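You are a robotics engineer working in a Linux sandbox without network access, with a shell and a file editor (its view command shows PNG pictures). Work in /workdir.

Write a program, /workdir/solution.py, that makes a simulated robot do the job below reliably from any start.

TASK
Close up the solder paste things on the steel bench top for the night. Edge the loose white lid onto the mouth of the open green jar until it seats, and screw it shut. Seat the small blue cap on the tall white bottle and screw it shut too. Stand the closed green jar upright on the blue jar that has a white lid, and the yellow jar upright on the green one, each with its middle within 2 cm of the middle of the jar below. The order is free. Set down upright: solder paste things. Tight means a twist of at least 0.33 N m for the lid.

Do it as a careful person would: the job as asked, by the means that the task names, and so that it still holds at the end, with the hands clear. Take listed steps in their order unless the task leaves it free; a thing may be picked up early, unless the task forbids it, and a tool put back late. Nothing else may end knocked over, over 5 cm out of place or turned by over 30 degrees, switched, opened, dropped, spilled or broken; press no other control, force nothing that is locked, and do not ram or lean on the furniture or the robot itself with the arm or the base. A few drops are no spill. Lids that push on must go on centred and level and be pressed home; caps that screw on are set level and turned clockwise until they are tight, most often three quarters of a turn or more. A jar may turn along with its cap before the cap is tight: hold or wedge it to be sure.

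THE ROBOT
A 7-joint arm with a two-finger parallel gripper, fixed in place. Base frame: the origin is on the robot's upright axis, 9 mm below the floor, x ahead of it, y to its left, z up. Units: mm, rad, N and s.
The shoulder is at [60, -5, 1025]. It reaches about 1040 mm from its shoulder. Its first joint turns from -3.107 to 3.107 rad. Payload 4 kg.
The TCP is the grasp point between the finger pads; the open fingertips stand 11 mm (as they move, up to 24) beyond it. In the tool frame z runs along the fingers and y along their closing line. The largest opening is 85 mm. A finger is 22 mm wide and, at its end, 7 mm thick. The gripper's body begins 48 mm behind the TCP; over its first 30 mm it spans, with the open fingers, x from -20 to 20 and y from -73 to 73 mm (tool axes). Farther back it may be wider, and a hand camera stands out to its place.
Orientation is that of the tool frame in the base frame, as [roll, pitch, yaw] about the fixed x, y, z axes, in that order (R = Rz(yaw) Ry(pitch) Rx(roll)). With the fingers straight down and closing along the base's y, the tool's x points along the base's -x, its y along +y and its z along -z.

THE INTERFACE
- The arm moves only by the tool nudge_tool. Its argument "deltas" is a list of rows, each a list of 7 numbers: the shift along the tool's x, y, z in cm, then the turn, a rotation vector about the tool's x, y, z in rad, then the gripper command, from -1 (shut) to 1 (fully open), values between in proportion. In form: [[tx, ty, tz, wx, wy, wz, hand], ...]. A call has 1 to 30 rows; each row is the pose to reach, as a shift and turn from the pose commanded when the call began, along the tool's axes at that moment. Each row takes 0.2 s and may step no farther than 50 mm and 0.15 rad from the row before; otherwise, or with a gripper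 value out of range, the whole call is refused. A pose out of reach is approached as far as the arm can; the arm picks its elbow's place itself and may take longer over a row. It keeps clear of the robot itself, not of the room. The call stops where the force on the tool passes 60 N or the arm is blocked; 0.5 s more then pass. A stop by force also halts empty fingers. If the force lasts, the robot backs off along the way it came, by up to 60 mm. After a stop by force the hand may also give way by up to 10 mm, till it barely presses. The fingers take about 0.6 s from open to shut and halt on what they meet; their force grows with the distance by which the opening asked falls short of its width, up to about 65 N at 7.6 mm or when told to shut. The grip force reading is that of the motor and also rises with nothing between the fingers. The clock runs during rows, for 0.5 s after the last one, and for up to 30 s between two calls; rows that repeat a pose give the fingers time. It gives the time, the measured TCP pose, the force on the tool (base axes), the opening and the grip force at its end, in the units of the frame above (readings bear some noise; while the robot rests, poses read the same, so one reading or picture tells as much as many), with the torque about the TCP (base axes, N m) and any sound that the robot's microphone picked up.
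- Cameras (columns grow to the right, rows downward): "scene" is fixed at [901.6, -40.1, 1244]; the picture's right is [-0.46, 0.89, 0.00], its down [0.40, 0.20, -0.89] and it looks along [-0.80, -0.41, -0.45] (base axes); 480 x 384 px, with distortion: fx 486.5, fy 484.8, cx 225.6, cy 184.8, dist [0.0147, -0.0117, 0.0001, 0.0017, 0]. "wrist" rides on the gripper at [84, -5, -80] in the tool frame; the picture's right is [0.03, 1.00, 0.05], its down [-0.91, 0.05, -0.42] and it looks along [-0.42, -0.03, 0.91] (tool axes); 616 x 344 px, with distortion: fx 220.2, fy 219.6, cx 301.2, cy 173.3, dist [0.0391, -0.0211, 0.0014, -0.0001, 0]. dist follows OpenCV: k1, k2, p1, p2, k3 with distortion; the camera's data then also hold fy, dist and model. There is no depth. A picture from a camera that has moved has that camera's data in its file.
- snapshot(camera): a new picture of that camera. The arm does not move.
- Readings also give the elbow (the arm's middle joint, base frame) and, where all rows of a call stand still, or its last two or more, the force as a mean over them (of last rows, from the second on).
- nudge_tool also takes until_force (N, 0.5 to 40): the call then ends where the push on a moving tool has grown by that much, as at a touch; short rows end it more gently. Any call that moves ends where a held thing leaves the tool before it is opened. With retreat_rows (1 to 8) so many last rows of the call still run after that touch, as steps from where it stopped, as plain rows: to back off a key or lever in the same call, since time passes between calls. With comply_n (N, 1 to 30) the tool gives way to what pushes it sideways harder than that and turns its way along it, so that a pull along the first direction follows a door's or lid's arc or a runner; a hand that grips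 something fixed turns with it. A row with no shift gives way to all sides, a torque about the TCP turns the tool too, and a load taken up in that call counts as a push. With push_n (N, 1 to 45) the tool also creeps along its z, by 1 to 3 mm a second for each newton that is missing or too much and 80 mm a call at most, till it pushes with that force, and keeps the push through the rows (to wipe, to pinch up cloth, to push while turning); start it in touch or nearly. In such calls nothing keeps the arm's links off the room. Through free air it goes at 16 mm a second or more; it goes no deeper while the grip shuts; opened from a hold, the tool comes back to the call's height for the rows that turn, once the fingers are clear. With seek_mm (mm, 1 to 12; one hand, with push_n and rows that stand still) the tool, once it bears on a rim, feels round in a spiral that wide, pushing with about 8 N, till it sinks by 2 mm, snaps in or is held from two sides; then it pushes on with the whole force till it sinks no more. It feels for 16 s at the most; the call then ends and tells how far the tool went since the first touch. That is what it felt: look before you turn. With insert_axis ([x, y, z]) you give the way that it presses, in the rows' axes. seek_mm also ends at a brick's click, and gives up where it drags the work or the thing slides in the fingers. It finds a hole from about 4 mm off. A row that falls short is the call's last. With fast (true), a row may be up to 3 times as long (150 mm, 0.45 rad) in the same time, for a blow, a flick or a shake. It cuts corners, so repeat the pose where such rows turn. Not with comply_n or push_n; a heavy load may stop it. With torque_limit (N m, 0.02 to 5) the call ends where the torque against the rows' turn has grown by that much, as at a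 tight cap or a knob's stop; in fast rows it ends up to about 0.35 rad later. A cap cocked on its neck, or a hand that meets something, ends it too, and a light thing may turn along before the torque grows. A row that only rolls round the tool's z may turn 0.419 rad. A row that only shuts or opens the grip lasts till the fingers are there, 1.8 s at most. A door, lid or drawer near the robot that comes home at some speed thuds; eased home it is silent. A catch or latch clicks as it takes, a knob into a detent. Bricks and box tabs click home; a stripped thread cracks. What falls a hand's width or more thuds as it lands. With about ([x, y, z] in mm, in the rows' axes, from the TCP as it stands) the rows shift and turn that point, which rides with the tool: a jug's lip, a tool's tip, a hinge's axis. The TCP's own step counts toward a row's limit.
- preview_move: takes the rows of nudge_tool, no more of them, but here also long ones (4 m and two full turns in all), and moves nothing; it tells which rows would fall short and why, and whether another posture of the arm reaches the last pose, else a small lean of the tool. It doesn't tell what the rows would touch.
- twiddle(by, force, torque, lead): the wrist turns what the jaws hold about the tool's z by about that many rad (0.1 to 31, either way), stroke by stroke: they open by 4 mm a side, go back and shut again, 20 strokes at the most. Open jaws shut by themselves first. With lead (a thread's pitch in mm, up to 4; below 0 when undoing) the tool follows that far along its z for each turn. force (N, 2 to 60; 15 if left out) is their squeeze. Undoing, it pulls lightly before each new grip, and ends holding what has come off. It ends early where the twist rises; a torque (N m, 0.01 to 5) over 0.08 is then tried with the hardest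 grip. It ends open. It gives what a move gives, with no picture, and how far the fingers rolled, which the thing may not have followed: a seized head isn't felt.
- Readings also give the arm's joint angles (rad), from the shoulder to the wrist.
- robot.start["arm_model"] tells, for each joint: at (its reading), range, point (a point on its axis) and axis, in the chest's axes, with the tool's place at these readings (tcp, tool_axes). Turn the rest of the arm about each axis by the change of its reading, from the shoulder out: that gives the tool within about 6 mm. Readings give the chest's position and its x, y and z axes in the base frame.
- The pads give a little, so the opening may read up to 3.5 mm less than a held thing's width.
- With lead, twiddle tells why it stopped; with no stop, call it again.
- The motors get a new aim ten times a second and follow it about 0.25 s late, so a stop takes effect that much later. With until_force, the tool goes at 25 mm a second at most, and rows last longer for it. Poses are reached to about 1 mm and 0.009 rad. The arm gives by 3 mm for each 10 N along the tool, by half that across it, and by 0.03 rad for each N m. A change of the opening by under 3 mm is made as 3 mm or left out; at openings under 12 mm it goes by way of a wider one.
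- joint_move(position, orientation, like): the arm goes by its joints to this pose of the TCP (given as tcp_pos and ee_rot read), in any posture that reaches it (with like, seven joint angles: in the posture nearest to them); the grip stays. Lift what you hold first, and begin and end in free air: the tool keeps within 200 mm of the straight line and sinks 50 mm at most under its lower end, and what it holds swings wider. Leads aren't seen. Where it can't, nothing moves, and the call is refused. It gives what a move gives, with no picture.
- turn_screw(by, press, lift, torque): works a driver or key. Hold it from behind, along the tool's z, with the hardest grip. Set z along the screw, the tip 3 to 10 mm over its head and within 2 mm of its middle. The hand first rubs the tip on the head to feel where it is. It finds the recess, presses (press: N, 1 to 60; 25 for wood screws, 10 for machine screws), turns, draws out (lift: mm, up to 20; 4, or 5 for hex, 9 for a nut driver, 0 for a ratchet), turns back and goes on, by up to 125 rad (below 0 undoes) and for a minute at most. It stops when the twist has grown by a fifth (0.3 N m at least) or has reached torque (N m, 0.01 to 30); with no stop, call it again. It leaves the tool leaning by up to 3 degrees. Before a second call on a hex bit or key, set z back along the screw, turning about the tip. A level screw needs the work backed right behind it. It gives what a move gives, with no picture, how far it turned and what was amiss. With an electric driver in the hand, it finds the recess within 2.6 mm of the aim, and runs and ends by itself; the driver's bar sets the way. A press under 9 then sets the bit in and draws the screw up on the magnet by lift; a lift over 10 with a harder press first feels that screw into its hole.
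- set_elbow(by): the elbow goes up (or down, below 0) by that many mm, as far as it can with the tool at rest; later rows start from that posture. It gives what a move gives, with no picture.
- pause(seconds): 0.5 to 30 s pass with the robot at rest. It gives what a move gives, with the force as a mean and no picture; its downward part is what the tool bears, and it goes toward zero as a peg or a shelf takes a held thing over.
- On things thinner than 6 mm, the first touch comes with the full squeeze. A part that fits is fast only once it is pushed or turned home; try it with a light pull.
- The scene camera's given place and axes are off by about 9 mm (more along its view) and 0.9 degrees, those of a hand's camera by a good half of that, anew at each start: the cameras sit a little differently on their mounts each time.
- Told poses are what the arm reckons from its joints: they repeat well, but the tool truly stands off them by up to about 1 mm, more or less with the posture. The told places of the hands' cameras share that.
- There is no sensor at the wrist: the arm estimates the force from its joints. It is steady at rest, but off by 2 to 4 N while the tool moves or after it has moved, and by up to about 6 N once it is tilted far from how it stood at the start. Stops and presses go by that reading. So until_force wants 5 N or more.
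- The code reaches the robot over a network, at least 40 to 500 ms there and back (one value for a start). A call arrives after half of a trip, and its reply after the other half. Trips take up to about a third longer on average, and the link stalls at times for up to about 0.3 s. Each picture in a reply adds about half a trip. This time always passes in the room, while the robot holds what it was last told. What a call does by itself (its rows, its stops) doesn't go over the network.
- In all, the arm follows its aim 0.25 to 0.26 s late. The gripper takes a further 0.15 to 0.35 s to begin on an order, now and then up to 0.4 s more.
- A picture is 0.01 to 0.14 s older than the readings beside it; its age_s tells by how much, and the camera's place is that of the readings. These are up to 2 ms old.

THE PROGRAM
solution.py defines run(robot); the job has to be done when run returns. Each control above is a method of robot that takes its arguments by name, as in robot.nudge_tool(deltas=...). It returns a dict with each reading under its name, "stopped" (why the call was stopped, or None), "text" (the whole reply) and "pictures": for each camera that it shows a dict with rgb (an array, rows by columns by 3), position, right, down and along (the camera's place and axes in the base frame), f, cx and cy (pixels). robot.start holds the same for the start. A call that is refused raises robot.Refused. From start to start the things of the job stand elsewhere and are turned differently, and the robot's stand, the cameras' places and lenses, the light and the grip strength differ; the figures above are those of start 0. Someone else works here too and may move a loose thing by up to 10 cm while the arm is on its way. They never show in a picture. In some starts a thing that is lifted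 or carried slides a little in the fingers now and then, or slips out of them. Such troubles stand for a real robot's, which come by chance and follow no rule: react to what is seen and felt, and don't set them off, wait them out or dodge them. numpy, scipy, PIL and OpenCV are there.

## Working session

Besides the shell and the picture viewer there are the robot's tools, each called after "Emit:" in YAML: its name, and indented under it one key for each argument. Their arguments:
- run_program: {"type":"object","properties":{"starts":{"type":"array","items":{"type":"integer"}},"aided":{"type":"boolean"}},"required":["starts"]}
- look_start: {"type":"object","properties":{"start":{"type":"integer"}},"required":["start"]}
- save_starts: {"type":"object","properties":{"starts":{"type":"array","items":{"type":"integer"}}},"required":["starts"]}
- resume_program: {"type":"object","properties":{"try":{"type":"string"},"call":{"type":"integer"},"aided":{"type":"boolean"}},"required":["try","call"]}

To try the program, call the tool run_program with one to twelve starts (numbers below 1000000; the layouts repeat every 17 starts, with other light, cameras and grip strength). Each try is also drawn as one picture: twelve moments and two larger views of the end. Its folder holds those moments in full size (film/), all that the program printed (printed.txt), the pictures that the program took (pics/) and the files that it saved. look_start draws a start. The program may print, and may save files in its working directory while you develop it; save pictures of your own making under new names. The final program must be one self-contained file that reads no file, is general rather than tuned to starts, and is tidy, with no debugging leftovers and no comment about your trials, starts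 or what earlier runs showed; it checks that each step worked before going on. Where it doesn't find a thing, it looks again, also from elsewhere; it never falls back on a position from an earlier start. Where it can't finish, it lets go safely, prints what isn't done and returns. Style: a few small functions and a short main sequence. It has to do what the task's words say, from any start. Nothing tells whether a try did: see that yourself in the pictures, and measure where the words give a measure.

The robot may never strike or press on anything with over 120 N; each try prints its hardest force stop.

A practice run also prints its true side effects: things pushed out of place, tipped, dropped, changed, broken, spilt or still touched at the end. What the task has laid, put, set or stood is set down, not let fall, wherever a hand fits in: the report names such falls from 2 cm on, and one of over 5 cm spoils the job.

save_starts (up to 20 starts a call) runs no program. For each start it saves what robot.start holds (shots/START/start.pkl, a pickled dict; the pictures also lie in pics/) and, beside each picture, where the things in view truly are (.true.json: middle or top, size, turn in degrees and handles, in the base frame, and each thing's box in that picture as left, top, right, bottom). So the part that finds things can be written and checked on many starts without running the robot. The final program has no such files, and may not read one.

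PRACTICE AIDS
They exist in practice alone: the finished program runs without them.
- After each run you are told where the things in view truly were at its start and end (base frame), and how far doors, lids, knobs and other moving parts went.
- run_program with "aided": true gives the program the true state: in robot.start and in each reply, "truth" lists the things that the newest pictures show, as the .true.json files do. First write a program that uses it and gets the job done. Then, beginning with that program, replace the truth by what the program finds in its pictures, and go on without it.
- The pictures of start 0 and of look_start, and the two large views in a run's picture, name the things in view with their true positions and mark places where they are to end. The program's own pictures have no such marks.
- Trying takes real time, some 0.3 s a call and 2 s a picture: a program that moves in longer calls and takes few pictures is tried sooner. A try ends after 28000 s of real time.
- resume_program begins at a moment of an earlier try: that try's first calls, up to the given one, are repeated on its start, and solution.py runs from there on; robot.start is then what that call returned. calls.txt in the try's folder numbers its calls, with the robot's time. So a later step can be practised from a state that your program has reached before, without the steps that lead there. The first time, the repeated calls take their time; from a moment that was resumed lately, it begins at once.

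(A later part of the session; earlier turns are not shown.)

Emit:
run_program:
  starts: [125,126,127,128,129,130,131,132,133,134,135,136]

```text
start 125: the program ran to its end; ended at 778 s after 383 calls; force stops 0; side effects: none; picture: runs/032_start125/film.png
truly, at the start (base frame, mm): solder paste jar middle [371.0, -526.0, 905.0], turned 74.0 degrees; alcohol bottle middle [26.0, -441.0, 975.0], turned 114.0 degrees; solder paste jar middle [429.0, -331.0, 905.0], turned -178.0 degrees; solder paste jar middle [574.0, -332.0, 905.0], turned 8.0 degrees; lid middle [135.0, -326.0, 878.0], turned 38.0 degrees; lid middle [195.0, -474.0, 874.0], turned -8.0 degrees; viscometer spindle middle [76.0, -785.0, 1133.0], turned to 0.0 degrees (shut 0.0, open 360.0); viscometer power switch middle [66.0, -684.0, 916.0], turned to 0.0 degrees (shut 0.0, open 90.0)
truly, at the end (base frame, mm): solder paste jar middle [430.0, -331.0, 986.0], turned -14.0 degrees; alcohol bottle middle [24.0, -442.0, 975.0], turned 94.0 degrees; solder paste jar middle [429.0, -331.0, 905.0], turned -178.0 degrees; solder paste jar middle [429.0, -330.0, 1068.0], turned -40.0 degrees; lid middle [429.0, -330.0, 1102.0], turned -40.0 degrees; lid middle [430.0, -331.0, 1021.0], turned -146.0 degrees; lid middle [429.0, -331.0, 939.0], turned -178.0 degrees; paste mixer time dial middle [513.0, -588.0, 916.0], turned to 0.0 degrees (shut 0.0, open 180.0); paste mixer power switch middle [620.0, -577.0, 916.0], turned to 0.0 degrees (shut 0.0, open 90.0); paste mixer start button middle [406.0, -605.0, 922.0], slid to -0.0 (shut 0.0, open 4.0); paste mixer lid middle [527.0, -744.0, 1092.0], turned to -0.0 degrees (shut 0.0, open 85.0)
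truly, parts that move: viscometer spindle turns from 0 (shut) to 360 (open) degrees: 0 at the start, 0 to 0 on the way, 0 at the end; viscometer power switch turns from 0 (shut) to 90 (open) degrees: 0 at the start, 0 to 0 on the way, 0 at the end; viscometer head slides from 0 (shut) to 60 (open) mm: 0 at the start, 0 to 0 on the way, 0 at the end; paste mixer start button slides from 0 (shut) to 4 (open) mm: -0 at the start, -0 to -0 on the way, -0 at the end; paste mixer time dial turns from 0 (shut) to 180 (open) degrees: 0 at the start, 0 to 0 on the way, 0 at the end; paste mixer lid turns from 0 (shut) to 85 (open) degrees: -0 at the start, -0 to -0 on the way, -0 at the end; paste mixer power switch turns from 0 (shut) to 90 (open) degrees: 0 at the start, 0 to 0 on the way, 0 at the end; spatulas drawer slides from 0 (shut) to 392 (open) mm: 0 at the start, 0 to 0 on the way, 0 at the end
The cap is screwed on with about 0.73 N m.
Trouble: the open jar is not standing where it was.
Trouble: the lid is not in the fingers.
The lid is screwed on with about 0.56 N m.
The green jar stands on the blue jar, 0 mm off its middle.
The yellow jar stands on the green jar, 1 mm off its middle.

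start 126: the program ran to its end; ended at 841 s after 487 calls; force stops 0; side effects: none; picture: runs/032_start126/film.png
truly, at the start (base frame, mm): solder paste jar middle [532.0, -407.0, 821.0], turned 123.0 degrees; alcohol bottle middle [338.0, -497.0, 885.0], turned 7.0 degrees; solder paste jar middle [533.0, -213.0, 821.0], turned -166.0 degrees; solder paste jar middle [622.0, -139.0, 821.0], turned 26.0 degrees; lid middle [533.0, -213.0, 853.0], turned -166.0 degrees; lid middle [622.0, -139.0, 853.0], turned 26.0 degrees
truly, at the end (base frame, mm): solder paste jar middle [534.0, -211.0, 895.0], turned -46.0 degrees; alcohol bottle middle [337.0, -497.0, 885.0], turned -26.0 degrees; solder paste jar middle [534.0, -211.0, 821.0], turned -166.0 degrees; solder paste jar middle [534.0, -211.0, 969.0], turned -63.0 degrees; lid middle [534.0, -210.0, 1000.0], turned -63.0 degrees; lid middle [534.0, -211.0, 926.0], turned -132.0 degrees; lid middle [534.0, -211.0, 853.0], turned -166.0 degrees; paste mixer start button middle [705.0, -284.0, 837.0], slid to -0.0 (shut 0.0, open 4.0); paste mixer lid middle [868.0, -319.0, 991.0], turned to -0.0 degrees (shut 0.0, open 85.0); paste mixer time dial middle [773.0, -214.0, 831.0], turned to -0.0 degrees (shut 0.0, open 180.0); paste mixer power switch middle [846.0, -149.0, 831.0], turned to 0.0 degrees (shut 0.0, open 90.0); viscometer spindle middle [562.0, -592.0, 1027.0], turned to 0.0 degrees (shut 0.0, open 360.0); lid middle [337.0, -497.0, 976.0], turned -178.0 degrees; viscometer head middle [592.0, -629.0, 1121.0], slid to 0.0 (shut 0.0, open 55.0); viscometer power switch middle [501.0, -524.0, 831.0], turned to 0.0 degrees (shut 0.0, open 90.0)
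truly, parts that move: paste mixer start button slides from 0 (shut) to 4 (open) mm: -0 at the start, -0 to -0 on the way, -0 at the end; viscometer spindle turns from 0 (shut) to 360 (open) degrees: 0 at the start, 0 to 0 on the way, 0 at the end; paste mixer lid turns from 0 (shut) to 85 (open) degrees: -0 at the start, -0 to -0 on the way, -0 at the end; viscometer head slides from 0 (shut) to 55 (open) mm: 0 at the start, 0 to 0 on the way, 0 at the end; viscometer power switch turns from 0 (shut) to 90 (open) degrees: 0 at the start, 0 to 0 on the way, 0 at the end; spatulas drawer slides from 0 (shut) to 354 (open) mm: 0 at the start, 0 to 0 on the way, 0 at the end; paste mixer time dial turns from 0 (shut) to 180 (open) degrees: -0 at the start, -0 to -0 on the way, -0 at the end; paste mixer power switch turns from 0 (shut) to 90 (open) degrees: 0 at the start, 0 to 0 on the way, 0 at the end
The cap is screwed on with about 0.56 N m.
Trouble: the open jar is not in the fingers.
Trouble: the open jar is not standing where it was.
Trouble: the open jar is not standing where it was.
The lid is screwed on with about 0.54 N m.
The green jar stands on the blue jar, 1 mm off its middle.
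The yellow jar stands on the green jar, 1 mm off its middle.

start 127: the program ran to its end; ended at 591 s after 345 calls; force stops 0; side effects: none; picture: runs/032_start127/film.png
truly, at the start (base frame, mm): solder paste jar middle [274.0, -588.0, 775.0], turned -155.0 degrees; alcohol bottle middle [35.0, -526.0, 836.0], turned -19.0 degrees; solder paste jar middle [373.0, -522.0, 775.0], turned 151.0 degrees; solder paste jar middle [502.0, -526.0, 775.0], turned 3.0 degrees; lid middle [129.0, -461.0, 752.0], turned -3.0 degrees
truly, at the end (base frame, mm): solder paste jar middle [373.0, -522.0, 846.0], turned 151.0 degrees; alcohol bottle middle [33.0, -528.0, 836.0], turned -55.0 degrees; solder paste jar middle [373.0, -522.0, 775.0], turned 151.0 degrees; solder paste jar middle [373.0, -522.0, 916.0], turned -74.0 degrees; lid middle [373.0, -522.0, 946.0], turned -74.0 degrees; lid middle [373.0, -522.0, 876.0], turned 49.0 degrees; lid middle [373.0, -522.0, 805.0], turned 151.0 degrees; paste mixer power switch middle [461.0, -685.0, 785.0], turned to 0.0 degrees (shut 0.0, open 90.0); paste mixer time dial middle [367.0, -681.0, 785.0], turned to 0.0 degrees (shut 0.0, open 180.0); paste mixer lid middle [361.0, -817.0, 937.0], turned to -0.0 degrees (shut 0.0, open 85.0); paste mixer start button middle [274.0, -684.0, 790.0], slid to -0.0 (shut 0.0, open 4.0); lid middle [33.0, -528.0, 924.0], turned 172.0 degrees
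truly, parts that move: viscometer spindle turns from 0 (shut) to 360 (open) degrees: 0 at the start, 0 to 0 on the way, 0 at the end; viscometer head slides from 0 (shut) to 52 (open) mm: 0 at the start, 0 to 0 on the way, 0 at the end; paste mixer start button slides from 0 (shut) to 4 (open) mm: -0 at the start, -0 to -0 on the way, -0 at the end; paste mixer time dial turns from 0 (shut) to 180 (open) degrees: 0 at the start, 0 to 0 on the way, 0 at the end; paste mixer power switch turns from 0 (shut) to 90 (open) degrees: 0 at the start, 0 to 0 on the way, 0 at the end; paste mixer lid turns from 0 (shut) to 85 (open) degrees: -0 at the start, -0 to -0 on the way, -0 at the end; spatulas drawer slides from 0 (shut) to 340 (open) mm: 0 at the start, 0 to 0 on the way, 0 at the end; viscometer power switch turns from 0 (shut) to 90 (open) degrees: 0 at the start, 0 to 0 on the way, 0 at the end
The cap is screwed on with about 0.56 N m.
Trouble: the open jar is not in the fingers.
The lid is screwed on with about 0.54 N m.
The green jar stands on the blue jar, 0 mm off its middle.
The yellow jar stands on the green jar, 1 mm off its middle.

start 128: the program ran to its end; ended at 501 s after 287 calls; force stops 0; side effects: none; picture: runs/032_start128/film.png
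truly, at the start (base frame, mm): solder paste jar middle [357.0, -497.0, 881.0], turned -1.0 degrees; alcohol bottle middle [-2.0, -459.0, 950.0], turned 172.0 degrees; solder paste jar middle [426.0, -368.0, 881.0], turned -177.0 degrees; solder paste jar middle [556.0, -374.0, 881.0], turned -6.0 degrees; lid middle [162.0, -375.0, 855.0], turned 19.0 degrees; lid middle [217.0, -513.0, 851.0], turned 48.0 degrees; lid middle [426.0, -368.0, 915.0], turned -177.0 degrees; viscometer spindle middle [120.0, -750.0, 1104.0], turned to 0.0 degrees (shut 0.0, open 360.0); viscometer power switch middle [110.0, -651.0, 892.0], turned to 0.0 degrees (shut 0.0, open 90.0); viscometer head middle [123.0, -801.0, 1205.0], slid to 0.0 (shut 0.0, open 59.0)
truly, at the end (base frame, mm): solder paste jar middle [426.0, -368.0, 961.0], turned -39.0 degrees; alcohol bottle middle [-2.0, -459.0, 950.0], turned 147.0 degrees; solder paste jar middle [426.0, -368.0, 881.0], turned -177.0 degrees; solder paste jar middle [426.0, -366.0, 1041.0], turned -71.0 degrees; lid middle [425.0, -366.0, 1074.0], turned -71.0 degrees; lid middle [426.0, -368.0, 995.0], turned -145.0 degrees; lid middle [426.0, -368.0, 915.0], turned -177.0 degrees; paste mixer time dial middle [546.0, -552.0, 892.0], turned to -0.0 degrees (shut 0.0, open 180.0); paste mixer start button middle [441.0, -571.0, 898.0], slid to -0.0 (shut 0.0, open 4.0); paste mixer power switch middle [651.0, -541.0, 892.0], turned to 0.0 degrees (shut 0.0, open 90.0); paste mixer lid middle [562.0, -705.0, 1064.0], turned to -0.0 degrees (shut 0.0, open 85.0)
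truly, parts that move: viscometer spindle turns from 0 (shut) to 360 (open) degrees: 0 at the start, 0 to 0 on the way, 0 at the end; viscometer power switch turns from 0 (shut) to 90 (open) degrees: 0 at the start, 0 to 0 on the way, 0 at the end; viscometer head slides from 0 (shut) to 59 (open) mm: 0 at the start, 0 to 0 on the way, 0 at the end; paste mixer start button slides from 0 (shut) to 4 (open) mm: -0 at the start, -0 to -0 on the way, -0 at the end; paste mixer time dial turns from 0 (shut) to 180 (open) degrees: -0 at the start, -0 to -0 on the way, -0 at the end; paste mixer lid turns from 0 (shut) to 85 (open) degrees: -0 at the start, -0 to -0 on the way, -0 at the end; paste mixer power switch turns from 0 (shut) to 90 (open) degrees: 0 at the start, 0 to 0 on the way, 0 at the end; spatulas drawer slides from 0 (shut) to 384 (open) mm: 0 at the start, 0 to 0 on the way, 0 at the end
The cap is screwed on with about 0.56 N m.
The lid is screwed on with about 0.57 N m.
The green jar stands on the blue jar, 0 mm off its middle.
The yellow jar stands on the green jar, 1 mm off its middle.

start 129: the program ran to its end; ended at 520 s after 284 calls; force stops 0; side effects: none; picture: runs/032_start129/film.png
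truly, at the start (base frame, mm): solder paste jar middle [604.0, -138.0, 872.0], turned -76.0 degrees; alcohol bottle middle [297.0, -502.0, 939.0], turned -105.0 degrees; solder paste jar middle [661.0, -2.0, 872.0], turned -151.0 degrees; solder paste jar middle [748.0, 63.0, 872.0], turned 24.0 degrees; lid middle [432.0, -173.0, 846.0], turned -4.0 degrees; viscometer spindle middle [562.0, -557.0, 1091.0], turned to 0.0 degrees (shut 0.0, open 360.0)
truly, at the end (base frame, mm): solder paste jar middle [661.0, -2.0, 950.0], turned -110.0 degrees; alcohol bottle middle [297.0, -503.0, 939.0], turned -152.0 degrees; solder paste jar middle [661.0, -2.0, 872.0], turned -151.0 degrees; solder paste jar middle [663.0, -3.0, 1028.0], turned 79.0 degrees; lid middle [663.0, -3.0, 1061.0], turned 79.0 degrees; lid middle [661.0, -2.0, 983.0], turned 168.0 degrees; lid middle [661.0, -2.0, 905.0], turned -151.0 degrees; paste mixer start button middle [703.0, -225.0, 888.0], slid to -0.0 (shut 0.0, open 4.0); paste mixer time dial middle [773.0, -148.0, 882.0], turned to 0.0 degrees (shut 0.0, open 180.0); paste mixer lid middle [877.0, -257.0, 1051.0], turned to -0.0 degrees (shut 0.0, open 85.0); paste mixer power switch middle [847.0, -77.0, 882.0], turned to 0.0 degrees (shut 0.0, open 90.0)
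truly, parts that move: viscometer spindle turns from 0 (shut) to 360 (open) degrees: 0 at the start, 0 to 0 on the way, 0 at the end; viscometer head slides from 0 (shut) to 58 (open) mm: 0 at the start, 0 to 0 on the way, 0 at the end; viscometer power switch turns from 0 (shut) to 90 (open) degrees: 0 at the start, 0 to 0 on the way, 0 at the end; paste mixer start button slides from 0 (shut) to 4 (open) mm: -0 at the start, -0 to -0 on the way, -0 at the end; paste mixer lid turns from 0 (shut) to 85 (open) degrees: -0 at the start, -0 to -0 on the way, -0 at the end; paste mixer time dial turns from 0 (shut) to 180 (open) degrees: 0 at the start, 0 to 0 on the way, 0 at the end; paste mixer power switch turns from 0 (shut) to 90 (open) degrees: 0 at the start, 0 to 0 on the way, 0 at the end; spatulas drawer slides from 0 (shut) to 376 (open) mm: 0 at the start, 0 to 0 on the way, 0 at the end
The cap is screwed on with about 0.59 N m.
The lid is screwed on with about 0.57 N m.
The green jar stands on the blue jar, 1 mm off its middle.
The yellow jar stands on the green jar, 2 mm off its middle.

start 130: the program ran to its end; ended at 719 s after 377 calls; force stops 0; side effects: none; picture: runs/032_start130/film.png
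truly, at the start (base frame, mm): solder paste jar middle [717.0, -277.0, 868.0], turned -149.0 degrees; alcohol bottle middle [350.0, -417.0, 935.0], turned 40.0 degrees; solder paste jar middle [653.0, 13.0, 868.0], turned -130.0 degrees; solder paste jar middle [756.0, 128.0, 868.0], turned 60.0 degrees; lid middle [463.0, -178.0, 842.0], turned 23.0 degrees
truly, at the end (base frame, mm): solder paste jar middle [653.0, 12.0, 946.0], turned -168.0 degrees; alcohol bottle middle [348.0, -418.0, 935.0], turned 27.0 degrees; solder paste jar middle [653.0, 13.0, 868.0], turned -130.0 degrees; solder paste jar middle [653.0, 12.0, 1025.0], turned 54.0 degrees; lid middle [653.0, 12.0, 1058.0], turned 54.0 degrees; lid middle [653.0, 12.0, 979.0], turned -168.0 degrees; lid middle [653.0, 13.0, 901.0], turned -130.0 degrees; paste mixer start button middle [757.0, -112.0, 884.0], slid to -0.0 (shut 0.0, open 4.0); paste mixer lid middle [935.0, -119.0, 1048.0], turned to -0.0 degrees (shut 0.0, open 85.0); paste mixer time dial middle [816.0, -26.0, 878.0], turned to -0.0 degrees (shut 0.0, open 180.0); paste mixer power switch middle [880.0, 56.0, 878.0], turned to 0.0 degrees (shut 0.0, open 90.0); viscometer spindle middle [664.0, -462.0, 1087.0], turned to 0.0 degrees (shut 0.0, open 360.0); viscometer head middle [703.0, -496.0, 1187.0], slid to 0.0 (shut 0.0, open 58.0); viscometer power switch middle [588.0, -402.0, 878.0], turned to 0.0 degrees (shut 0.0, open 90.0)
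truly, parts that move: paste mixer start button slides from 0 (shut) to 4 (open) mm: -0 at the start, -0 to -0 on the way, -0 at the end; viscometer spindle turns from 0 (shut) to 360 (open) degrees: 0 at the start, 0 to 0 on the way, 0 at the end; viscometer head slides from 0 (shut) to 58 (open) mm: 0 at the start, 0 to 0 on the way, 0 at the end; viscometer power switch turns from 0 (shut) to 90 (open) degrees: 0 at the start, 0 to 0 on the way, 0 at the end; paste mixer time dial turns from 0 (shut) to 180 (open) degrees: -0 at the start, -0 to -0 on the way, -0 at the end; paste mixer power switch turns from 0 (shut) to 90 (open) degrees: 0 at the start, 0 to 0 on the way, 0 at the end; paste mixer lid turns from 0 (shut) to 85 (open) degrees: -0 at the start, -0 to -0 on the way, -0 at the end; spatulas drawer slides from 0 (shut) to 378 (open) mm: 0 at the start, 0 to 0 on the way, 0 at the end
The cap is screwed on with about 0.56 N m.
Trouble: the open jar is not in the fingers.
Trouble: the open jar is not standing where it was.
The lid is screwed on with about 0.42 N m.
The green jar stands on the blue jar, 1 mm off its middle.
The yellow jar stands on the green jar, 0 mm off its middle.

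start 131: the program ran to its end; ended at 488 s after 266 calls; force stops 0; side effects: none; picture: runs/032_start131/film.png
truly, at the start (base frame, mm): solder paste jar middle [488.0, -274.0, 868.0], turned -116.0 degrees; alcohol bottle middle [318.0, -435.0, 936.0], turned 154.0 degrees; solder paste jar middle [572.0, -145.0, 868.0], turned -146.0 degrees; solder paste jar middle [676.0, -57.0, 868.0], turned 22.0 degrees; lid middle [572.0, -145.0, 901.0], turned -146.0 degrees; lid middle [325.0, -301.0, 841.0], turned -6.0 degrees; lid middle [676.0, -57.0, 901.0], turned 22.0 degrees
truly, at the end (base frame, mm): solder paste jar middle [574.0, -145.0, 946.0], turned -143.0 degrees; alcohol bottle middle [318.0, -436.0, 936.0], turned 117.0 degrees; solder paste jar middle [572.0, -145.0, 868.0], turned -146.0 degrees; solder paste jar middle [573.0, -146.0, 1025.0], turned -53.0 degrees; lid middle [573.0, -146.0, 1059.0], turned -53.0 degrees; lid middle [574.0, -145.0, 980.0], turned 61.0 degrees; lid middle [572.0, -145.0, 901.0], turned -146.0 degrees; paste mixer time dial middle [764.0, -214.0, 878.0], turned to -0.0 degrees (shut 0.0, open 180.0); paste mixer start button middle [689.0, -287.0, 884.0], slid to -0.0 (shut 0.0, open 4.0); paste mixer lid middle [862.0, -330.0, 1049.0], turned to -0.0 degrees (shut 0.0, open 85.0); paste mixer power switch middle [844.0, -147.0, 878.0], turned to 0.0 degrees (shut 0.0, open 90.0)
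truly, parts that move: paste mixer start button slides from 0 (shut) to 4 (open) mm: -0 at the start, -0 to -0 on the way, -0 at the end; paste mixer time dial turns from 0 (shut) to 180 (open) degrees: -0 at the start, -0 to -0 on the way, -0 at the end; paste mixer lid turns from 0 (shut) to 85 (open) degrees: -0 at the start, -0 to -0 on the way, -0 at the end; viscometer spindle turns from 0 (shut) to 360 (open) degrees: 0 at the start, 0 to 0 on the way, 0 at the end; viscometer head slides from 0 (shut) to 59 (open) mm: 0 at the start, 0 to 0 on the way, 0 at the end; viscometer power switch turns from 0 (shut) to 90 (open) degrees: 0 at the start, 0 to 0 on the way, 0 at the end; paste mixer power switch turns from 0 (shut) to 90 (open) degrees: 0 at the start, 0 to 0 on the way, 0 at the end; spatulas drawer slides from 0 (shut) to 380 (open) mm: 0 at the start, 0 to 0 on the way, 0 at the end
The cap is screwed on with about 0.56 N m.
The lid is screwed on with about 0.58 N m.
The green jar stands on the blue jar, 2 mm off its middle.
The yellow jar stands on the green jar, 1 mm off its middle.

start 132: the program ran to its end; ended at 1357 s after 708 calls; force stops 0; side effects: none; picture: runs/032_start132/film.png
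truly, at the start (base frame, mm): solder paste jar middle [293.0, -652.0, 892.0], turned -13.0 degrees; alcohol bottle middle [25.0, -599.0, 961.0], turned 17.0 degrees; solder paste jar middle [381.0, -378.0, 892.0], turned 176.0 degrees; solder paste jar middle [522.0, -385.0, 892.0], turned -11.0 degrees; lid middle [118.0, -372.0, 865.0], turned -15.0 degrees
truly, at the end (base frame, mm): solder paste jar middle [382.0, -378.0, 972.0], turned -22.0 degrees; alcohol bottle middle [25.0, -598.0, 961.0], turned -22.0 degrees; solder paste jar middle [381.0, -378.0, 892.0], turned 176.0 degrees; solder paste jar middle [382.0, -378.0, 1053.0], turned -71.0 degrees; lid middle [382.0, -378.0, 1087.0], turned -71.0 degrees; lid middle [382.0, -378.0, 1006.0], turned -29.0 degrees; lid middle [381.0, -378.0, 926.0], turned 176.0 degrees; paste mixer time dial middle [511.0, -559.0, 902.0], turned to 0.0 degrees (shut 0.0, open 180.0); paste mixer start button middle [406.0, -577.0, 909.0], slid to -0.0 (shut 0.0, open 4.0); paste mixer lid middle [527.0, -713.0, 1077.0], turned to -0.0 degrees (shut 0.0, open 85.0); paste mixer power switch middle [618.0, -548.0, 902.0], turned to 0.0 degrees (shut 0.0, open 90.0)
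truly, parts that move: viscometer spindle turns from 0 (shut) to 360 (open) degrees: 0 at the start, 0 to 0 on the way, 0 at the end; viscometer power switch turns from 0 (shut) to 90 (open) degrees: 0 at the start, 0 to 0 on the way, 0 at the end; viscometer head slides from 0 (shut) to 60 (open) mm: 0 at the start, 0 to 0 on the way, 0 at the end; paste mixer start button slides from 0 (shut) to 4 (open) mm: -0 at the start, -0 to -0 on the way, -0 at the end; paste mixer lid turns from 0 (shut) to 85 (open) degrees: -0 at the start, -0 to -0 on the way, -0 at the end; paste mixer time dial turns from 0 (shut) to 180 (open) degrees: 0 at the start, 0 to 0 on the way, 0 at the end; paste mixer power switch turns from 0 (shut) to 90 (open) degrees: 0 at the start, 0 to 0 on the way, 0 at the end; spatulas drawer slides from 0 (shut) to 388 (open) mm: 0 at the start, 0 to 0 on the way, 0 at the end
The cap is screwed on with about 0.60 N m.
Trouble: the open jar is not standing under the hand.
Trouble: the open jar is not in the fingers.
Trouble: the open jar is not standing where it was.
Trouble: the open jar had to be rolled clear.
Trouble: the open jar is not in the fingers.
Trouble: the open jar is not standing where it was.
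Trouble: the hand met something on its way to the open jar.
The lid is screwed on with about 0.56 N m.
The green jar stands on the blue jar, 1 mm off its middle.
The yellow jar stands on the green jar, 0 mm off its middle.

start 133: the program ran to its end; ended at 746 s after 458 calls; force stops 0; side effects: none; picture: runs/032_start133/film.png
truly, at the start (base frame, mm): solder paste jar middle [585.0, -272.0, 885.0], turned -3.0 degrees; alcohol bottle middle [268.0, -355.0, 955.0], turned 32.0 degrees; solder paste jar middle [565.0, -99.0, 885.0], turned -143.0 degrees; solder paste jar middle [666.0, -1.0, 885.0], turned 28.0 degrees; lid middle [565.0, -99.0, 920.0], turned -143.0 degrees; lid middle [666.0, -1.0, 920.0], turned 28.0 degrees; lid middle [337.0, -256.0, 859.0], turned 2.0 degrees
truly, at the end (base frame, mm): solder paste jar middle [565.0, -99.0, 966.0], turned 52.0 degrees; alcohol bottle middle [266.0, -355.0, 955.0], turned -18.0 degrees; solder paste jar middle [565.0, -100.0, 885.0], turned -143.0 degrees; solder paste jar middle [565.0, -100.0, 1047.0], turned -40.0 degrees; lid middle [565.0, -100.0, 1081.0], turned -40.0 degrees; lid middle [565.0, -99.0, 1000.0], turned -30.0 degrees; lid middle [565.0, -100.0, 919.0], turned -143.0 degrees; paste mixer start button middle [726.0, -213.0, 902.0], slid to -0.0 (shut 0.0, open 4.0); paste mixer time dial middle [794.0, -130.0, 896.0], turned to -0.0 degrees (shut 0.0, open 180.0); paste mixer lid middle [906.0, -237.0, 1071.0], turned to -0.0 degrees (shut 0.0, open 85.0); paste mixer power switch middle [868.0, -53.0, 896.0], turned to 0.0 degrees (shut 0.0, open 90.0)
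truly, parts that move: paste mixer time dial turns from 0 (shut) to 180 (open) degrees: -0 at the start, -0 to -0 on the way, -0 at the end; paste mixer start button slides from 0 (shut) to 4 (open) mm: -0 at the start, -0 to -0 on the way, -0 at the end; paste mixer lid turns from 0 (shut) to 85 (open) degrees: -0 at the start, -0 to -0 on the way, -0 at the end; viscometer spindle turns from 0 (shut) to 360 (open) degrees: 0 at the start, 0 to 0 on the way, 0 at the end; viscometer power switch turns from 0 (shut) to 90 (open) degrees: 0 at the start, 0 to 0 on the way, 0 at the end; viscometer head slides from 0 (shut) to 60 (open) mm: 0 at the start, 0 to 0 on the way, 0 at the end; spatulas drawer slides from 0 (shut) to 388 (open) mm: 0 at the start, 0 to 0 on the way, 0 at the end; paste mixer power switch turns from 0 (shut) to 90 (open) degrees: 0 at the start, 0 to 0 on the way, 0 at the end
The cap is screwed on with about 0.56 N m.
Trouble: the open jar is not standing where it was.
The lid is screwed on with about 0.42 N m.
The lid is tightened to about 0.42 N m.
The green jar stands on the blue jar, 0 mm off its middle.
The yellow jar stands on the green jar, 1 mm off its middle.

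start 134: the program ran to its end; ended at 746 s after 413 calls; force stops 0; side effects: none; picture: runs/032_start134/film.png
truly, at the start (base frame, mm): solder paste jar middle [612.0, -218.0, 854.0], turned 2.0 degrees; alcohol bottle middle [410.0, -498.0, 921.0], turned 174.0 degrees; solder paste jar middle [522.0, -98.0, 854.0], turned -147.0 degrees; solder paste jar middle [626.0, 14.0, 854.0], turned 64.0 degrees; lid middle [304.0, -255.0, 828.0], turned 45.0 degrees; lid middle [454.0, -330.0, 824.0], turned 105.0 degrees; viscometer spindle middle [587.0, -515.0, 1071.0], turned to 0.0 degrees (shut 0.0, open 360.0)
truly, at the end (base frame, mm): solder paste jar middle [522.0, -99.0, 931.0], turned -177.0 degrees; alcohol bottle middle [411.0, -497.0, 921.0], turned 158.0 degrees; solder paste jar middle [522.0, -98.0, 854.0], turned -147.0 degrees; solder paste jar middle [522.0, -99.0, 1009.0], turned -150.0 degrees; lid middle [522.0, -99.0, 1042.0], turned -150.0 degrees; lid middle [522.0, -99.0, 964.0], turned 132.0 degrees; lid middle [522.0, -98.0, 887.0], turned -147.0 degrees; paste mixer start button middle [695.0, -173.0, 870.0], slid to -0.0 (shut 0.0, open 4.0); paste mixer time dial middle [756.0, -90.0, 864.0], turned to -0.0 degrees (shut 0.0, open 180.0); paste mixer lid middle [870.0, -187.0, 1032.0], turned to -0.0 degrees (shut 0.0, open 85.0)
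truly, parts that move: viscometer spindle turns from 0 (shut) to 360 (open) degrees: 0 at the start, 0 to 0 on the way, 0 at the end; viscometer head slides from 0 (shut) to 58 (open) mm: 0 at the start, 0 to 0 on the way, 0 at the end; viscometer power switch turns from 0 (shut) to 90 (open) degrees: 0 at the start, 0 to 0 on the way, 0 at the end; paste mixer start button slides from 0 (shut) to 4 (open) mm: -0 at the start, -0 to -0 on the way, -0 at the end; paste mixer lid turns from 0 (shut) to 85 (open) degrees: -0 at the start, -0 to -0 on the way, -0 at the end; paste mixer time dial turns from 0 (shut) to 180 (open) degrees: -0 at the start, -0 to -0 on the way, -0 at the end; spatulas drawer slides from 0 (shut) to 374 (open) mm: 0 at the start, 0 to 0 on the way, 0 at the end; paste mixer power switch turns from 0 (shut) to 90 (open) degrees: 0 at the start, 0 to 0 on the way, 0 at the end
The cap is screwed on with about 0.66 N m.
Trouble: the open jar is not standing under the hand.
The lid is screwed on with about 0.58 N m.
The green jar stands on the blue jar, 1 mm off its middle.
The yellow jar stands on the green jar, 1 mm off its middle.

start 135: the program ran to its end; ended at 543 s after 303 calls; force stops 0; side effects: none; picture: runs/032_start135/film.png
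truly, at the start (base frame, mm): solder paste jar middle [558.0, -327.0, 801.0], turned 7.0 degrees; alcohol bottle middle [287.0, -500.0, 863.0], turned 14.0 degrees; solder paste jar middle [533.0, -173.0, 801.0], turned -139.0 degrees; solder paste jar middle [632.0, -118.0, 801.0], turned 47.0 degrees; lid middle [316.0, -318.0, 777.0], turned 68.0 degrees; lid middle [533.0, -173.0, 831.0], turned -139.0 degrees; viscometer spindle middle [497.0, -601.0, 1001.0], turned to 0.0 degrees (shut 0.0, open 360.0); lid middle [421.0, -377.0, 774.0], turned 64.0 degrees; viscometer head middle [525.0, -638.0, 1091.0], slid to 0.0 (shut 0.0, open 53.0); viscometer power switch middle [440.0, -533.0, 810.0], turned to 0.0 degrees (shut 0.0, open 90.0); paste mixer start button middle [645.0, -307.0, 816.0], slid to -0.0 (shut 0.0, open 4.0); lid middle [632.0, -118.0, 831.0], turned 47.0 degrees
truly, at the end (base frame, mm): solder paste jar middle [533.0, -174.0, 872.0], turned -45.0 degrees; alcohol bottle middle [285.0, -500.0, 863.0], turned -53.0 degrees; solder paste jar middle [533.0, -173.0, 801.0], turned -139.0 degrees; solder paste jar middle [534.0, -173.0, 944.0], turned -37.0 degrees; lid middle [534.0, -173.0, 974.0], turned -37.0 degrees; lid middle [533.0, -174.0, 903.0], turned -169.0 degrees; lid middle [533.0, -173.0, 831.0], turned -139.0 degrees; paste mixer lid middle [802.0, -346.0, 965.0], turned to -0.0 degrees (shut 0.0, open 85.0); paste mixer time dial middle [714.0, -241.0, 810.0], turned to 0.0 degrees (shut 0.0, open 180.0); paste mixer start button middle [645.0, -307.0, 816.0], slid to -0.0 (shut 0.0, open 4.0); paste mixer power switch middle [786.0, -180.0, 810.0], turned to 0.0 degrees (shut 0.0, open 90.0)
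truly, parts that move: viscometer spindle turns from 0 (shut) to 360 (open) degrees: 0 at the start, 0 to 0 on the way, 0 at the end; viscometer head slides from 0 (shut) to 53 (open) mm: 0 at the start, 0 to 0 on the way, 0 at the end; viscometer power switch turns from 0 (shut) to 90 (open) degrees: 0 at the start, 0 to 0 on the way, 0 at the end; paste mixer start button slides from 0 (shut) to 4 (open) mm: -0 at the start, -0 to -0 on the way, -0 at the end; paste mixer lid turns from 0 (shut) to 85 (open) degrees: -0 at the start, -0 to -0 on the way, -0 at the end; paste mixer time dial turns from 0 (shut) to 180 (open) degrees: 0 at the start, 0 to 0 on the way, 0 at the end; spatulas drawer slides from 0 (shut) to 344 (open) mm: 0 at the start, 0 to 0 on the way, 0 at the end; paste mixer power switch turns from 0 (shut) to 90 (open) degrees: 0 at the start, 0 to 0 on the way, 0 at the end
The cap is screwed on with about 0.53 N m.
The lid is screwed on with about 0.44 N m.
The green jar stands on the blue jar, 0 mm off its middle.
The yellow jar stands on the green jar, 1 mm off its middle.

start 136: the program ran to its end; ended at 593 s after 307 calls; force stops 0; side effects: none; picture: runs/032_start136/film.png
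truly, at the start (base frame, mm): solder paste jar middle [340.0, -525.0, 792.0], turned -172.0 degrees; alcohol bottle middle [17.0, -586.0, 853.0], turned 75.0 degrees; solder paste jar middle [429.0, -358.0, 792.0], turned 160.0 degrees; solder paste jar middle [542.0, -359.0, 792.0], turned -2.0 degrees; lid middle [429.0, -358.0, 822.0], turned 160.0 degrees; lid middle [174.0, -348.0, 768.0], turned 26.0 degrees
truly, at the end (base frame, mm): solder paste jar middle [430.0, -359.0, 862.0], turned 146.0 degrees; alcohol bottle middle [15.0, -587.0, 853.0], turned 31.0 degrees; solder paste jar middle [429.0, -358.0, 792.0], turned 160.0 degrees; solder paste jar middle [430.0, -360.0, 933.0], turned 62.0 degrees; lid middle [430.0, -361.0, 963.0], turned 62.0 degrees; lid middle [430.0, -359.0, 892.0], turned -16.0 degrees; lid middle [429.0, -358.0, 822.0], turned 160.0 degrees; paste mixer lid middle [506.0, -714.0, 954.0], turned to -0.0 degrees (shut 0.0, open 85.0); paste mixer time dial middle [493.0, -578.0, 801.0], turned to 0.0 degrees (shut 0.0, open 180.0); paste mixer start button middle [401.0, -593.0, 807.0], slid to -0.0 (shut 0.0, open 4.0); paste mixer power switch middle [587.0, -570.0, 801.0], turned to 0.0 degrees (shut 0.0, open 90.0)
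truly, parts that move: viscometer head slides from 0 (shut) to 52 (open) mm: 0 at the start, 0 to 0 on the way, 0 at the end; viscometer spindle turns from 0 (shut) to 360 (open) degrees: 0 at the start, 0 to 0 on the way, 0 at the end; paste mixer start button slides from 0 (shut) to 4 (open) mm: -0 at the start, -0 to -0 on the way, -0 at the end; paste mixer time dial turns from 0 (shut) to 180 (open) degrees: 0 at the start, 0 to 0 on the way, 0 at the end; paste mixer power switch turns from 0 (shut) to 90 (open) degrees: 0 at the start, 0 to 0 on the way, 0 at the end; spatulas drawer slides from 0 (shut) to 340 (open) mm: 0 at the start, 0 to 0 on the way, 0 at the end; paste mixer lid turns from 0 (shut) to 85 (open) degrees: -0 at the start, -0 to -0 on the way, -0 at the end; viscometer power switch turns from 0 (shut) to 90 (open) degrees: 0 at the start, 0 to 0 on the way, 0 at the end
The cap is screwed on with about 0.61 N m.
The lid is screwed on with about 0.56 N m.
The green jar stands on the blue jar, 1 mm off its middle.
The yellow jar stands on the green jar, 1 mm off its middle.
```

View /workdir/runs/032_start132/film.png

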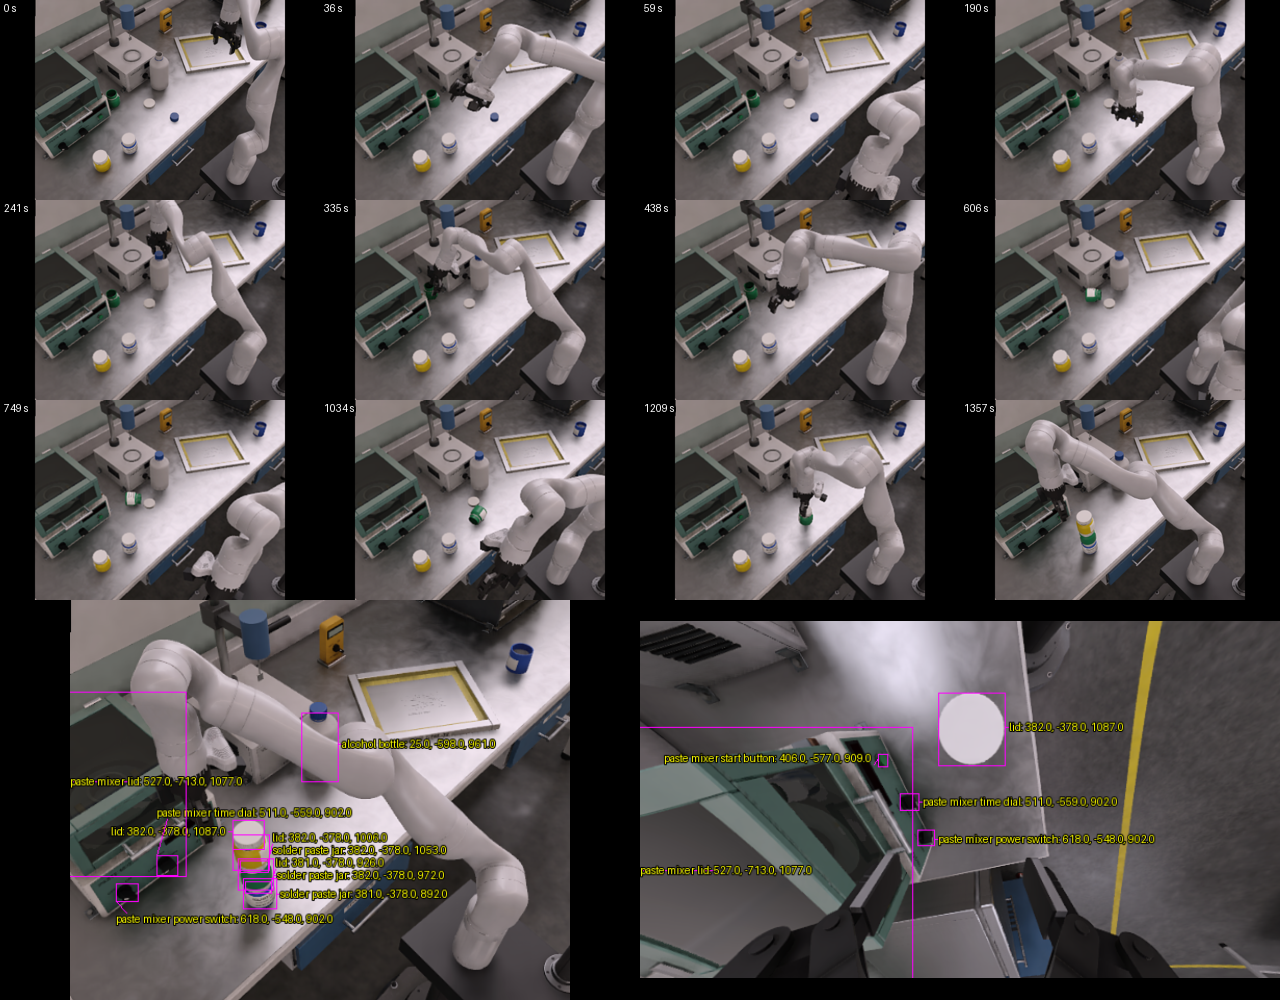

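```bash
cd /workdir && grep -H "not in the fingers" runs/*/printed.txt | sed 's/runs.//' | tail -50; ls runs/032_start132 runs/032_start132/film; head -c 1500 runs/032_start127/calls.txt
```

```text
016_start30/printed.txt:Trouble: the green jar is not in the fingers.
017_start17/printed.txt:Trouble: the green jar is not in the fingers.
017_start17/printed.txt:Trouble: the green jar is not in the fingers.
017_start17/printed.txt:Trouble: the green jar is not in the fingers.
017_start17/printed.txt:Trouble: the green jar is not in the fingers.
017_start17/printed.txt:Trouble: the green jar is not in the fingers.
017_start17/printed.txt:Trouble: the green jar is not in the fingers.
017_start22/printed.txt:Trouble: the yellow jar is not in the fingers.
017_start30/printed.txt:Trouble: the yellow jar is not in the fingers.
017_start30/printed.txt:Trouble: the yellow jar is not in the fingers.
017_start30/printed.txt:Trouble: the yellow jar is not in the fingers.
019_start17/printed.txt:Trouble: the open jar is not in the fingers.
019_start22/printed.txt:Trouble: the yellow jar is not in the fingers.
019_start28/printed.txt:Trouble: the open jar is not in the fingers.
019_start38/printed.txt:Trouble: the open jar is not in the fingers.
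019_start38/printed.txt:Trouble: the open jar is not in the fingers.
019_start41/printed.txt:Trouble: the green jar is not in the fingers.
022_start17/printed.txt:Trouble: the yellow jar is not in the fingers.
022_start37/printed.txt:Trouble: the green jar is not in the fingers.
023_start3/printed.txt:    raise Trouble(f'the {load.name} is not in the fingers')
023_start3/printed.txt:<run_path>.Trouble: the yellow jar is not in the fingers
023_start4/printed.txt:Trouble: the lid is not in the fingers.
023_start4/printed.txt:Trouble: the lid is not in the fingers.
023_start4/printed.txt:Trouble: the lid is not in the fingers.
023_start4/printed.txt:Trouble: the lid is not in the fingers.
023_start4/printed.txt:Trouble: the lid is not in the fingers.
023_start4/printed.txt:Trouble: the lid is not in the fingers.
023_start4/printed.txt:Trouble: the lid is not in the fingers.
023_start4/printed.txt:Trouble: the lid is not in the fingers.
023_start4/printed.txt:Trouble: the lid is not in the fingers.
024_start103/printed.txt:Trouble: the yellow jar is not in the fingers.
024_start106/printed.txt:Trouble: the lid is not in the fingers.
024_start110/printed.txt:Trouble: the lid is not in the fingers.
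025_start115/printed.txt:Trouble: the cap is not in the fingers.
025_start115/printed.txt:Trouble: the cap is not in the fingers.
025_start115/printed.txt:Trouble: the open jar is not in the fingers.
025_start115/printed.txt:Trouble: the open jar is not in the fingers.
025_start124/printed.txt:Trouble: the green jar is not in the fingers.
025_start124/printed.txt:Trouble: the green jar is not in the fingers.
026_start115/printed.txt:Trouble: the cap is not in the fingers.
026_start124/printed.txt:Trouble: the yellow jar is not in the fingers.
027_start9/printed.txt:SETUP FAILED the yellow jar is not in the fingers
029_start9/printed.txt:SETUP FAILED the cap is not in the fingers
031_start16/printed.txt:Trouble: the yellow jar is not in the fingers.
032_start125/printed.txt:Trouble: the lid is not in the fingers.
032_start126/printed.txt:Trouble: the open jar is not in the fingers.
032_start127/printed.txt:Trouble: the open jar is not in the fingers.
032_start130/printed.txt:Trouble: the open jar is not in the fingers.
032_start132/printed.txt:Trouble: the open jar is not in the fingers.
032_start132/printed.txt:Trouble: the open jar is not in the fingers.
runs/032_start132:
calls.txt
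film
film.png
pics
printed.txt
solution.py

runs/032_start132/film:
00_0s.png
01_36s.png
02_59s.png
03_190s.png
04_241s.png
05_335s.png
06_438s.png
07_606s.png
08_749s.png
09_1034s.png
10_1209s.png
11_1357s.png
1 10.3 s joint_move
2 11.1 s nudge_tool
3 12.2 s pause
4 12.2 s snapshot
5 13.7 s nudge_tool
6 14.7 s pause
7 14.8 s snapshot
8 16.1 s nudge_tool
9 17.2 s pause
10 17.3 s snapshot
11 18.6 s nudge_tool
12 19.7 s pause
13 19.7 s snapshot
14 21.1 s nudge_tool
15 22.1 s pause
16 22.2 s snapshot
17 23.7 s nudge_tool
18 24.7 s pause
19 24.8 s snapshot
20 26.0 s nudge_tool
21 27.0 s pause
22 27.1 s snapshot
23 28.3 s nudge_tool
24 29.4 s pause
25 29.4 s snapshot
26 30.6 s nudge_tool
27 31.7 s pause
28 31.8 s snapshot
29 33.1 s nudge_tool
30 34.2 s pause
31 34.3 s snapshot
32 35.5 s nudge_tool
33 36.6 s pause
34 36.7 s snapshot
35 38.0 s nudge_tool
36 39.1 s pause
37 39.1 s snapshot
38 40.5 s nudge_tool
39 41.6 s pause
40 41.6 s snapshot
41 43.6 s nudge_tool
42 44.6 s pause
43 44.7 s snapshot
44 46.7 s nudge_tool
45 47.7 s pause
46 47.8 s snapshot
47 49.3 s nudge_tool
48 50.3 s pause
49 50.4 s snapshot
50 51.7 s nudge_tool
51 52.7 s pause
52 52.8 s snapshot
53 54.2 s nudge_tool
54 55.2 s pause
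55 55.3 s snapshot
56 56.8 s nudge_tool
57 57.8 s pause
58 57.9 s snapshot
59 119.1 s nudge_tool
60 121.7 s nudge_tool
61 122.8 s pause
62 122.8 s snapshot
63 126.6 s nudge_tool
64 126.7 s snapshot
65 129.9 s nudge_tool
66 130.0 s snapshot
67 133.2 s nudge_tool
68 133.2 s snapshot
69 135.0 s nudge_tool
70 135.8 s nudge_tool
71 138.1 s nudge_tool
72 138.9 s nudge_tool
73 140.3 s nudge_tool
74 167.1 s nudge_tool
75 168.2 s pause
76 168.2 s snapshot
77 176.7 s nudge_tool
78 179.1 s nudge_tool
79 1
```

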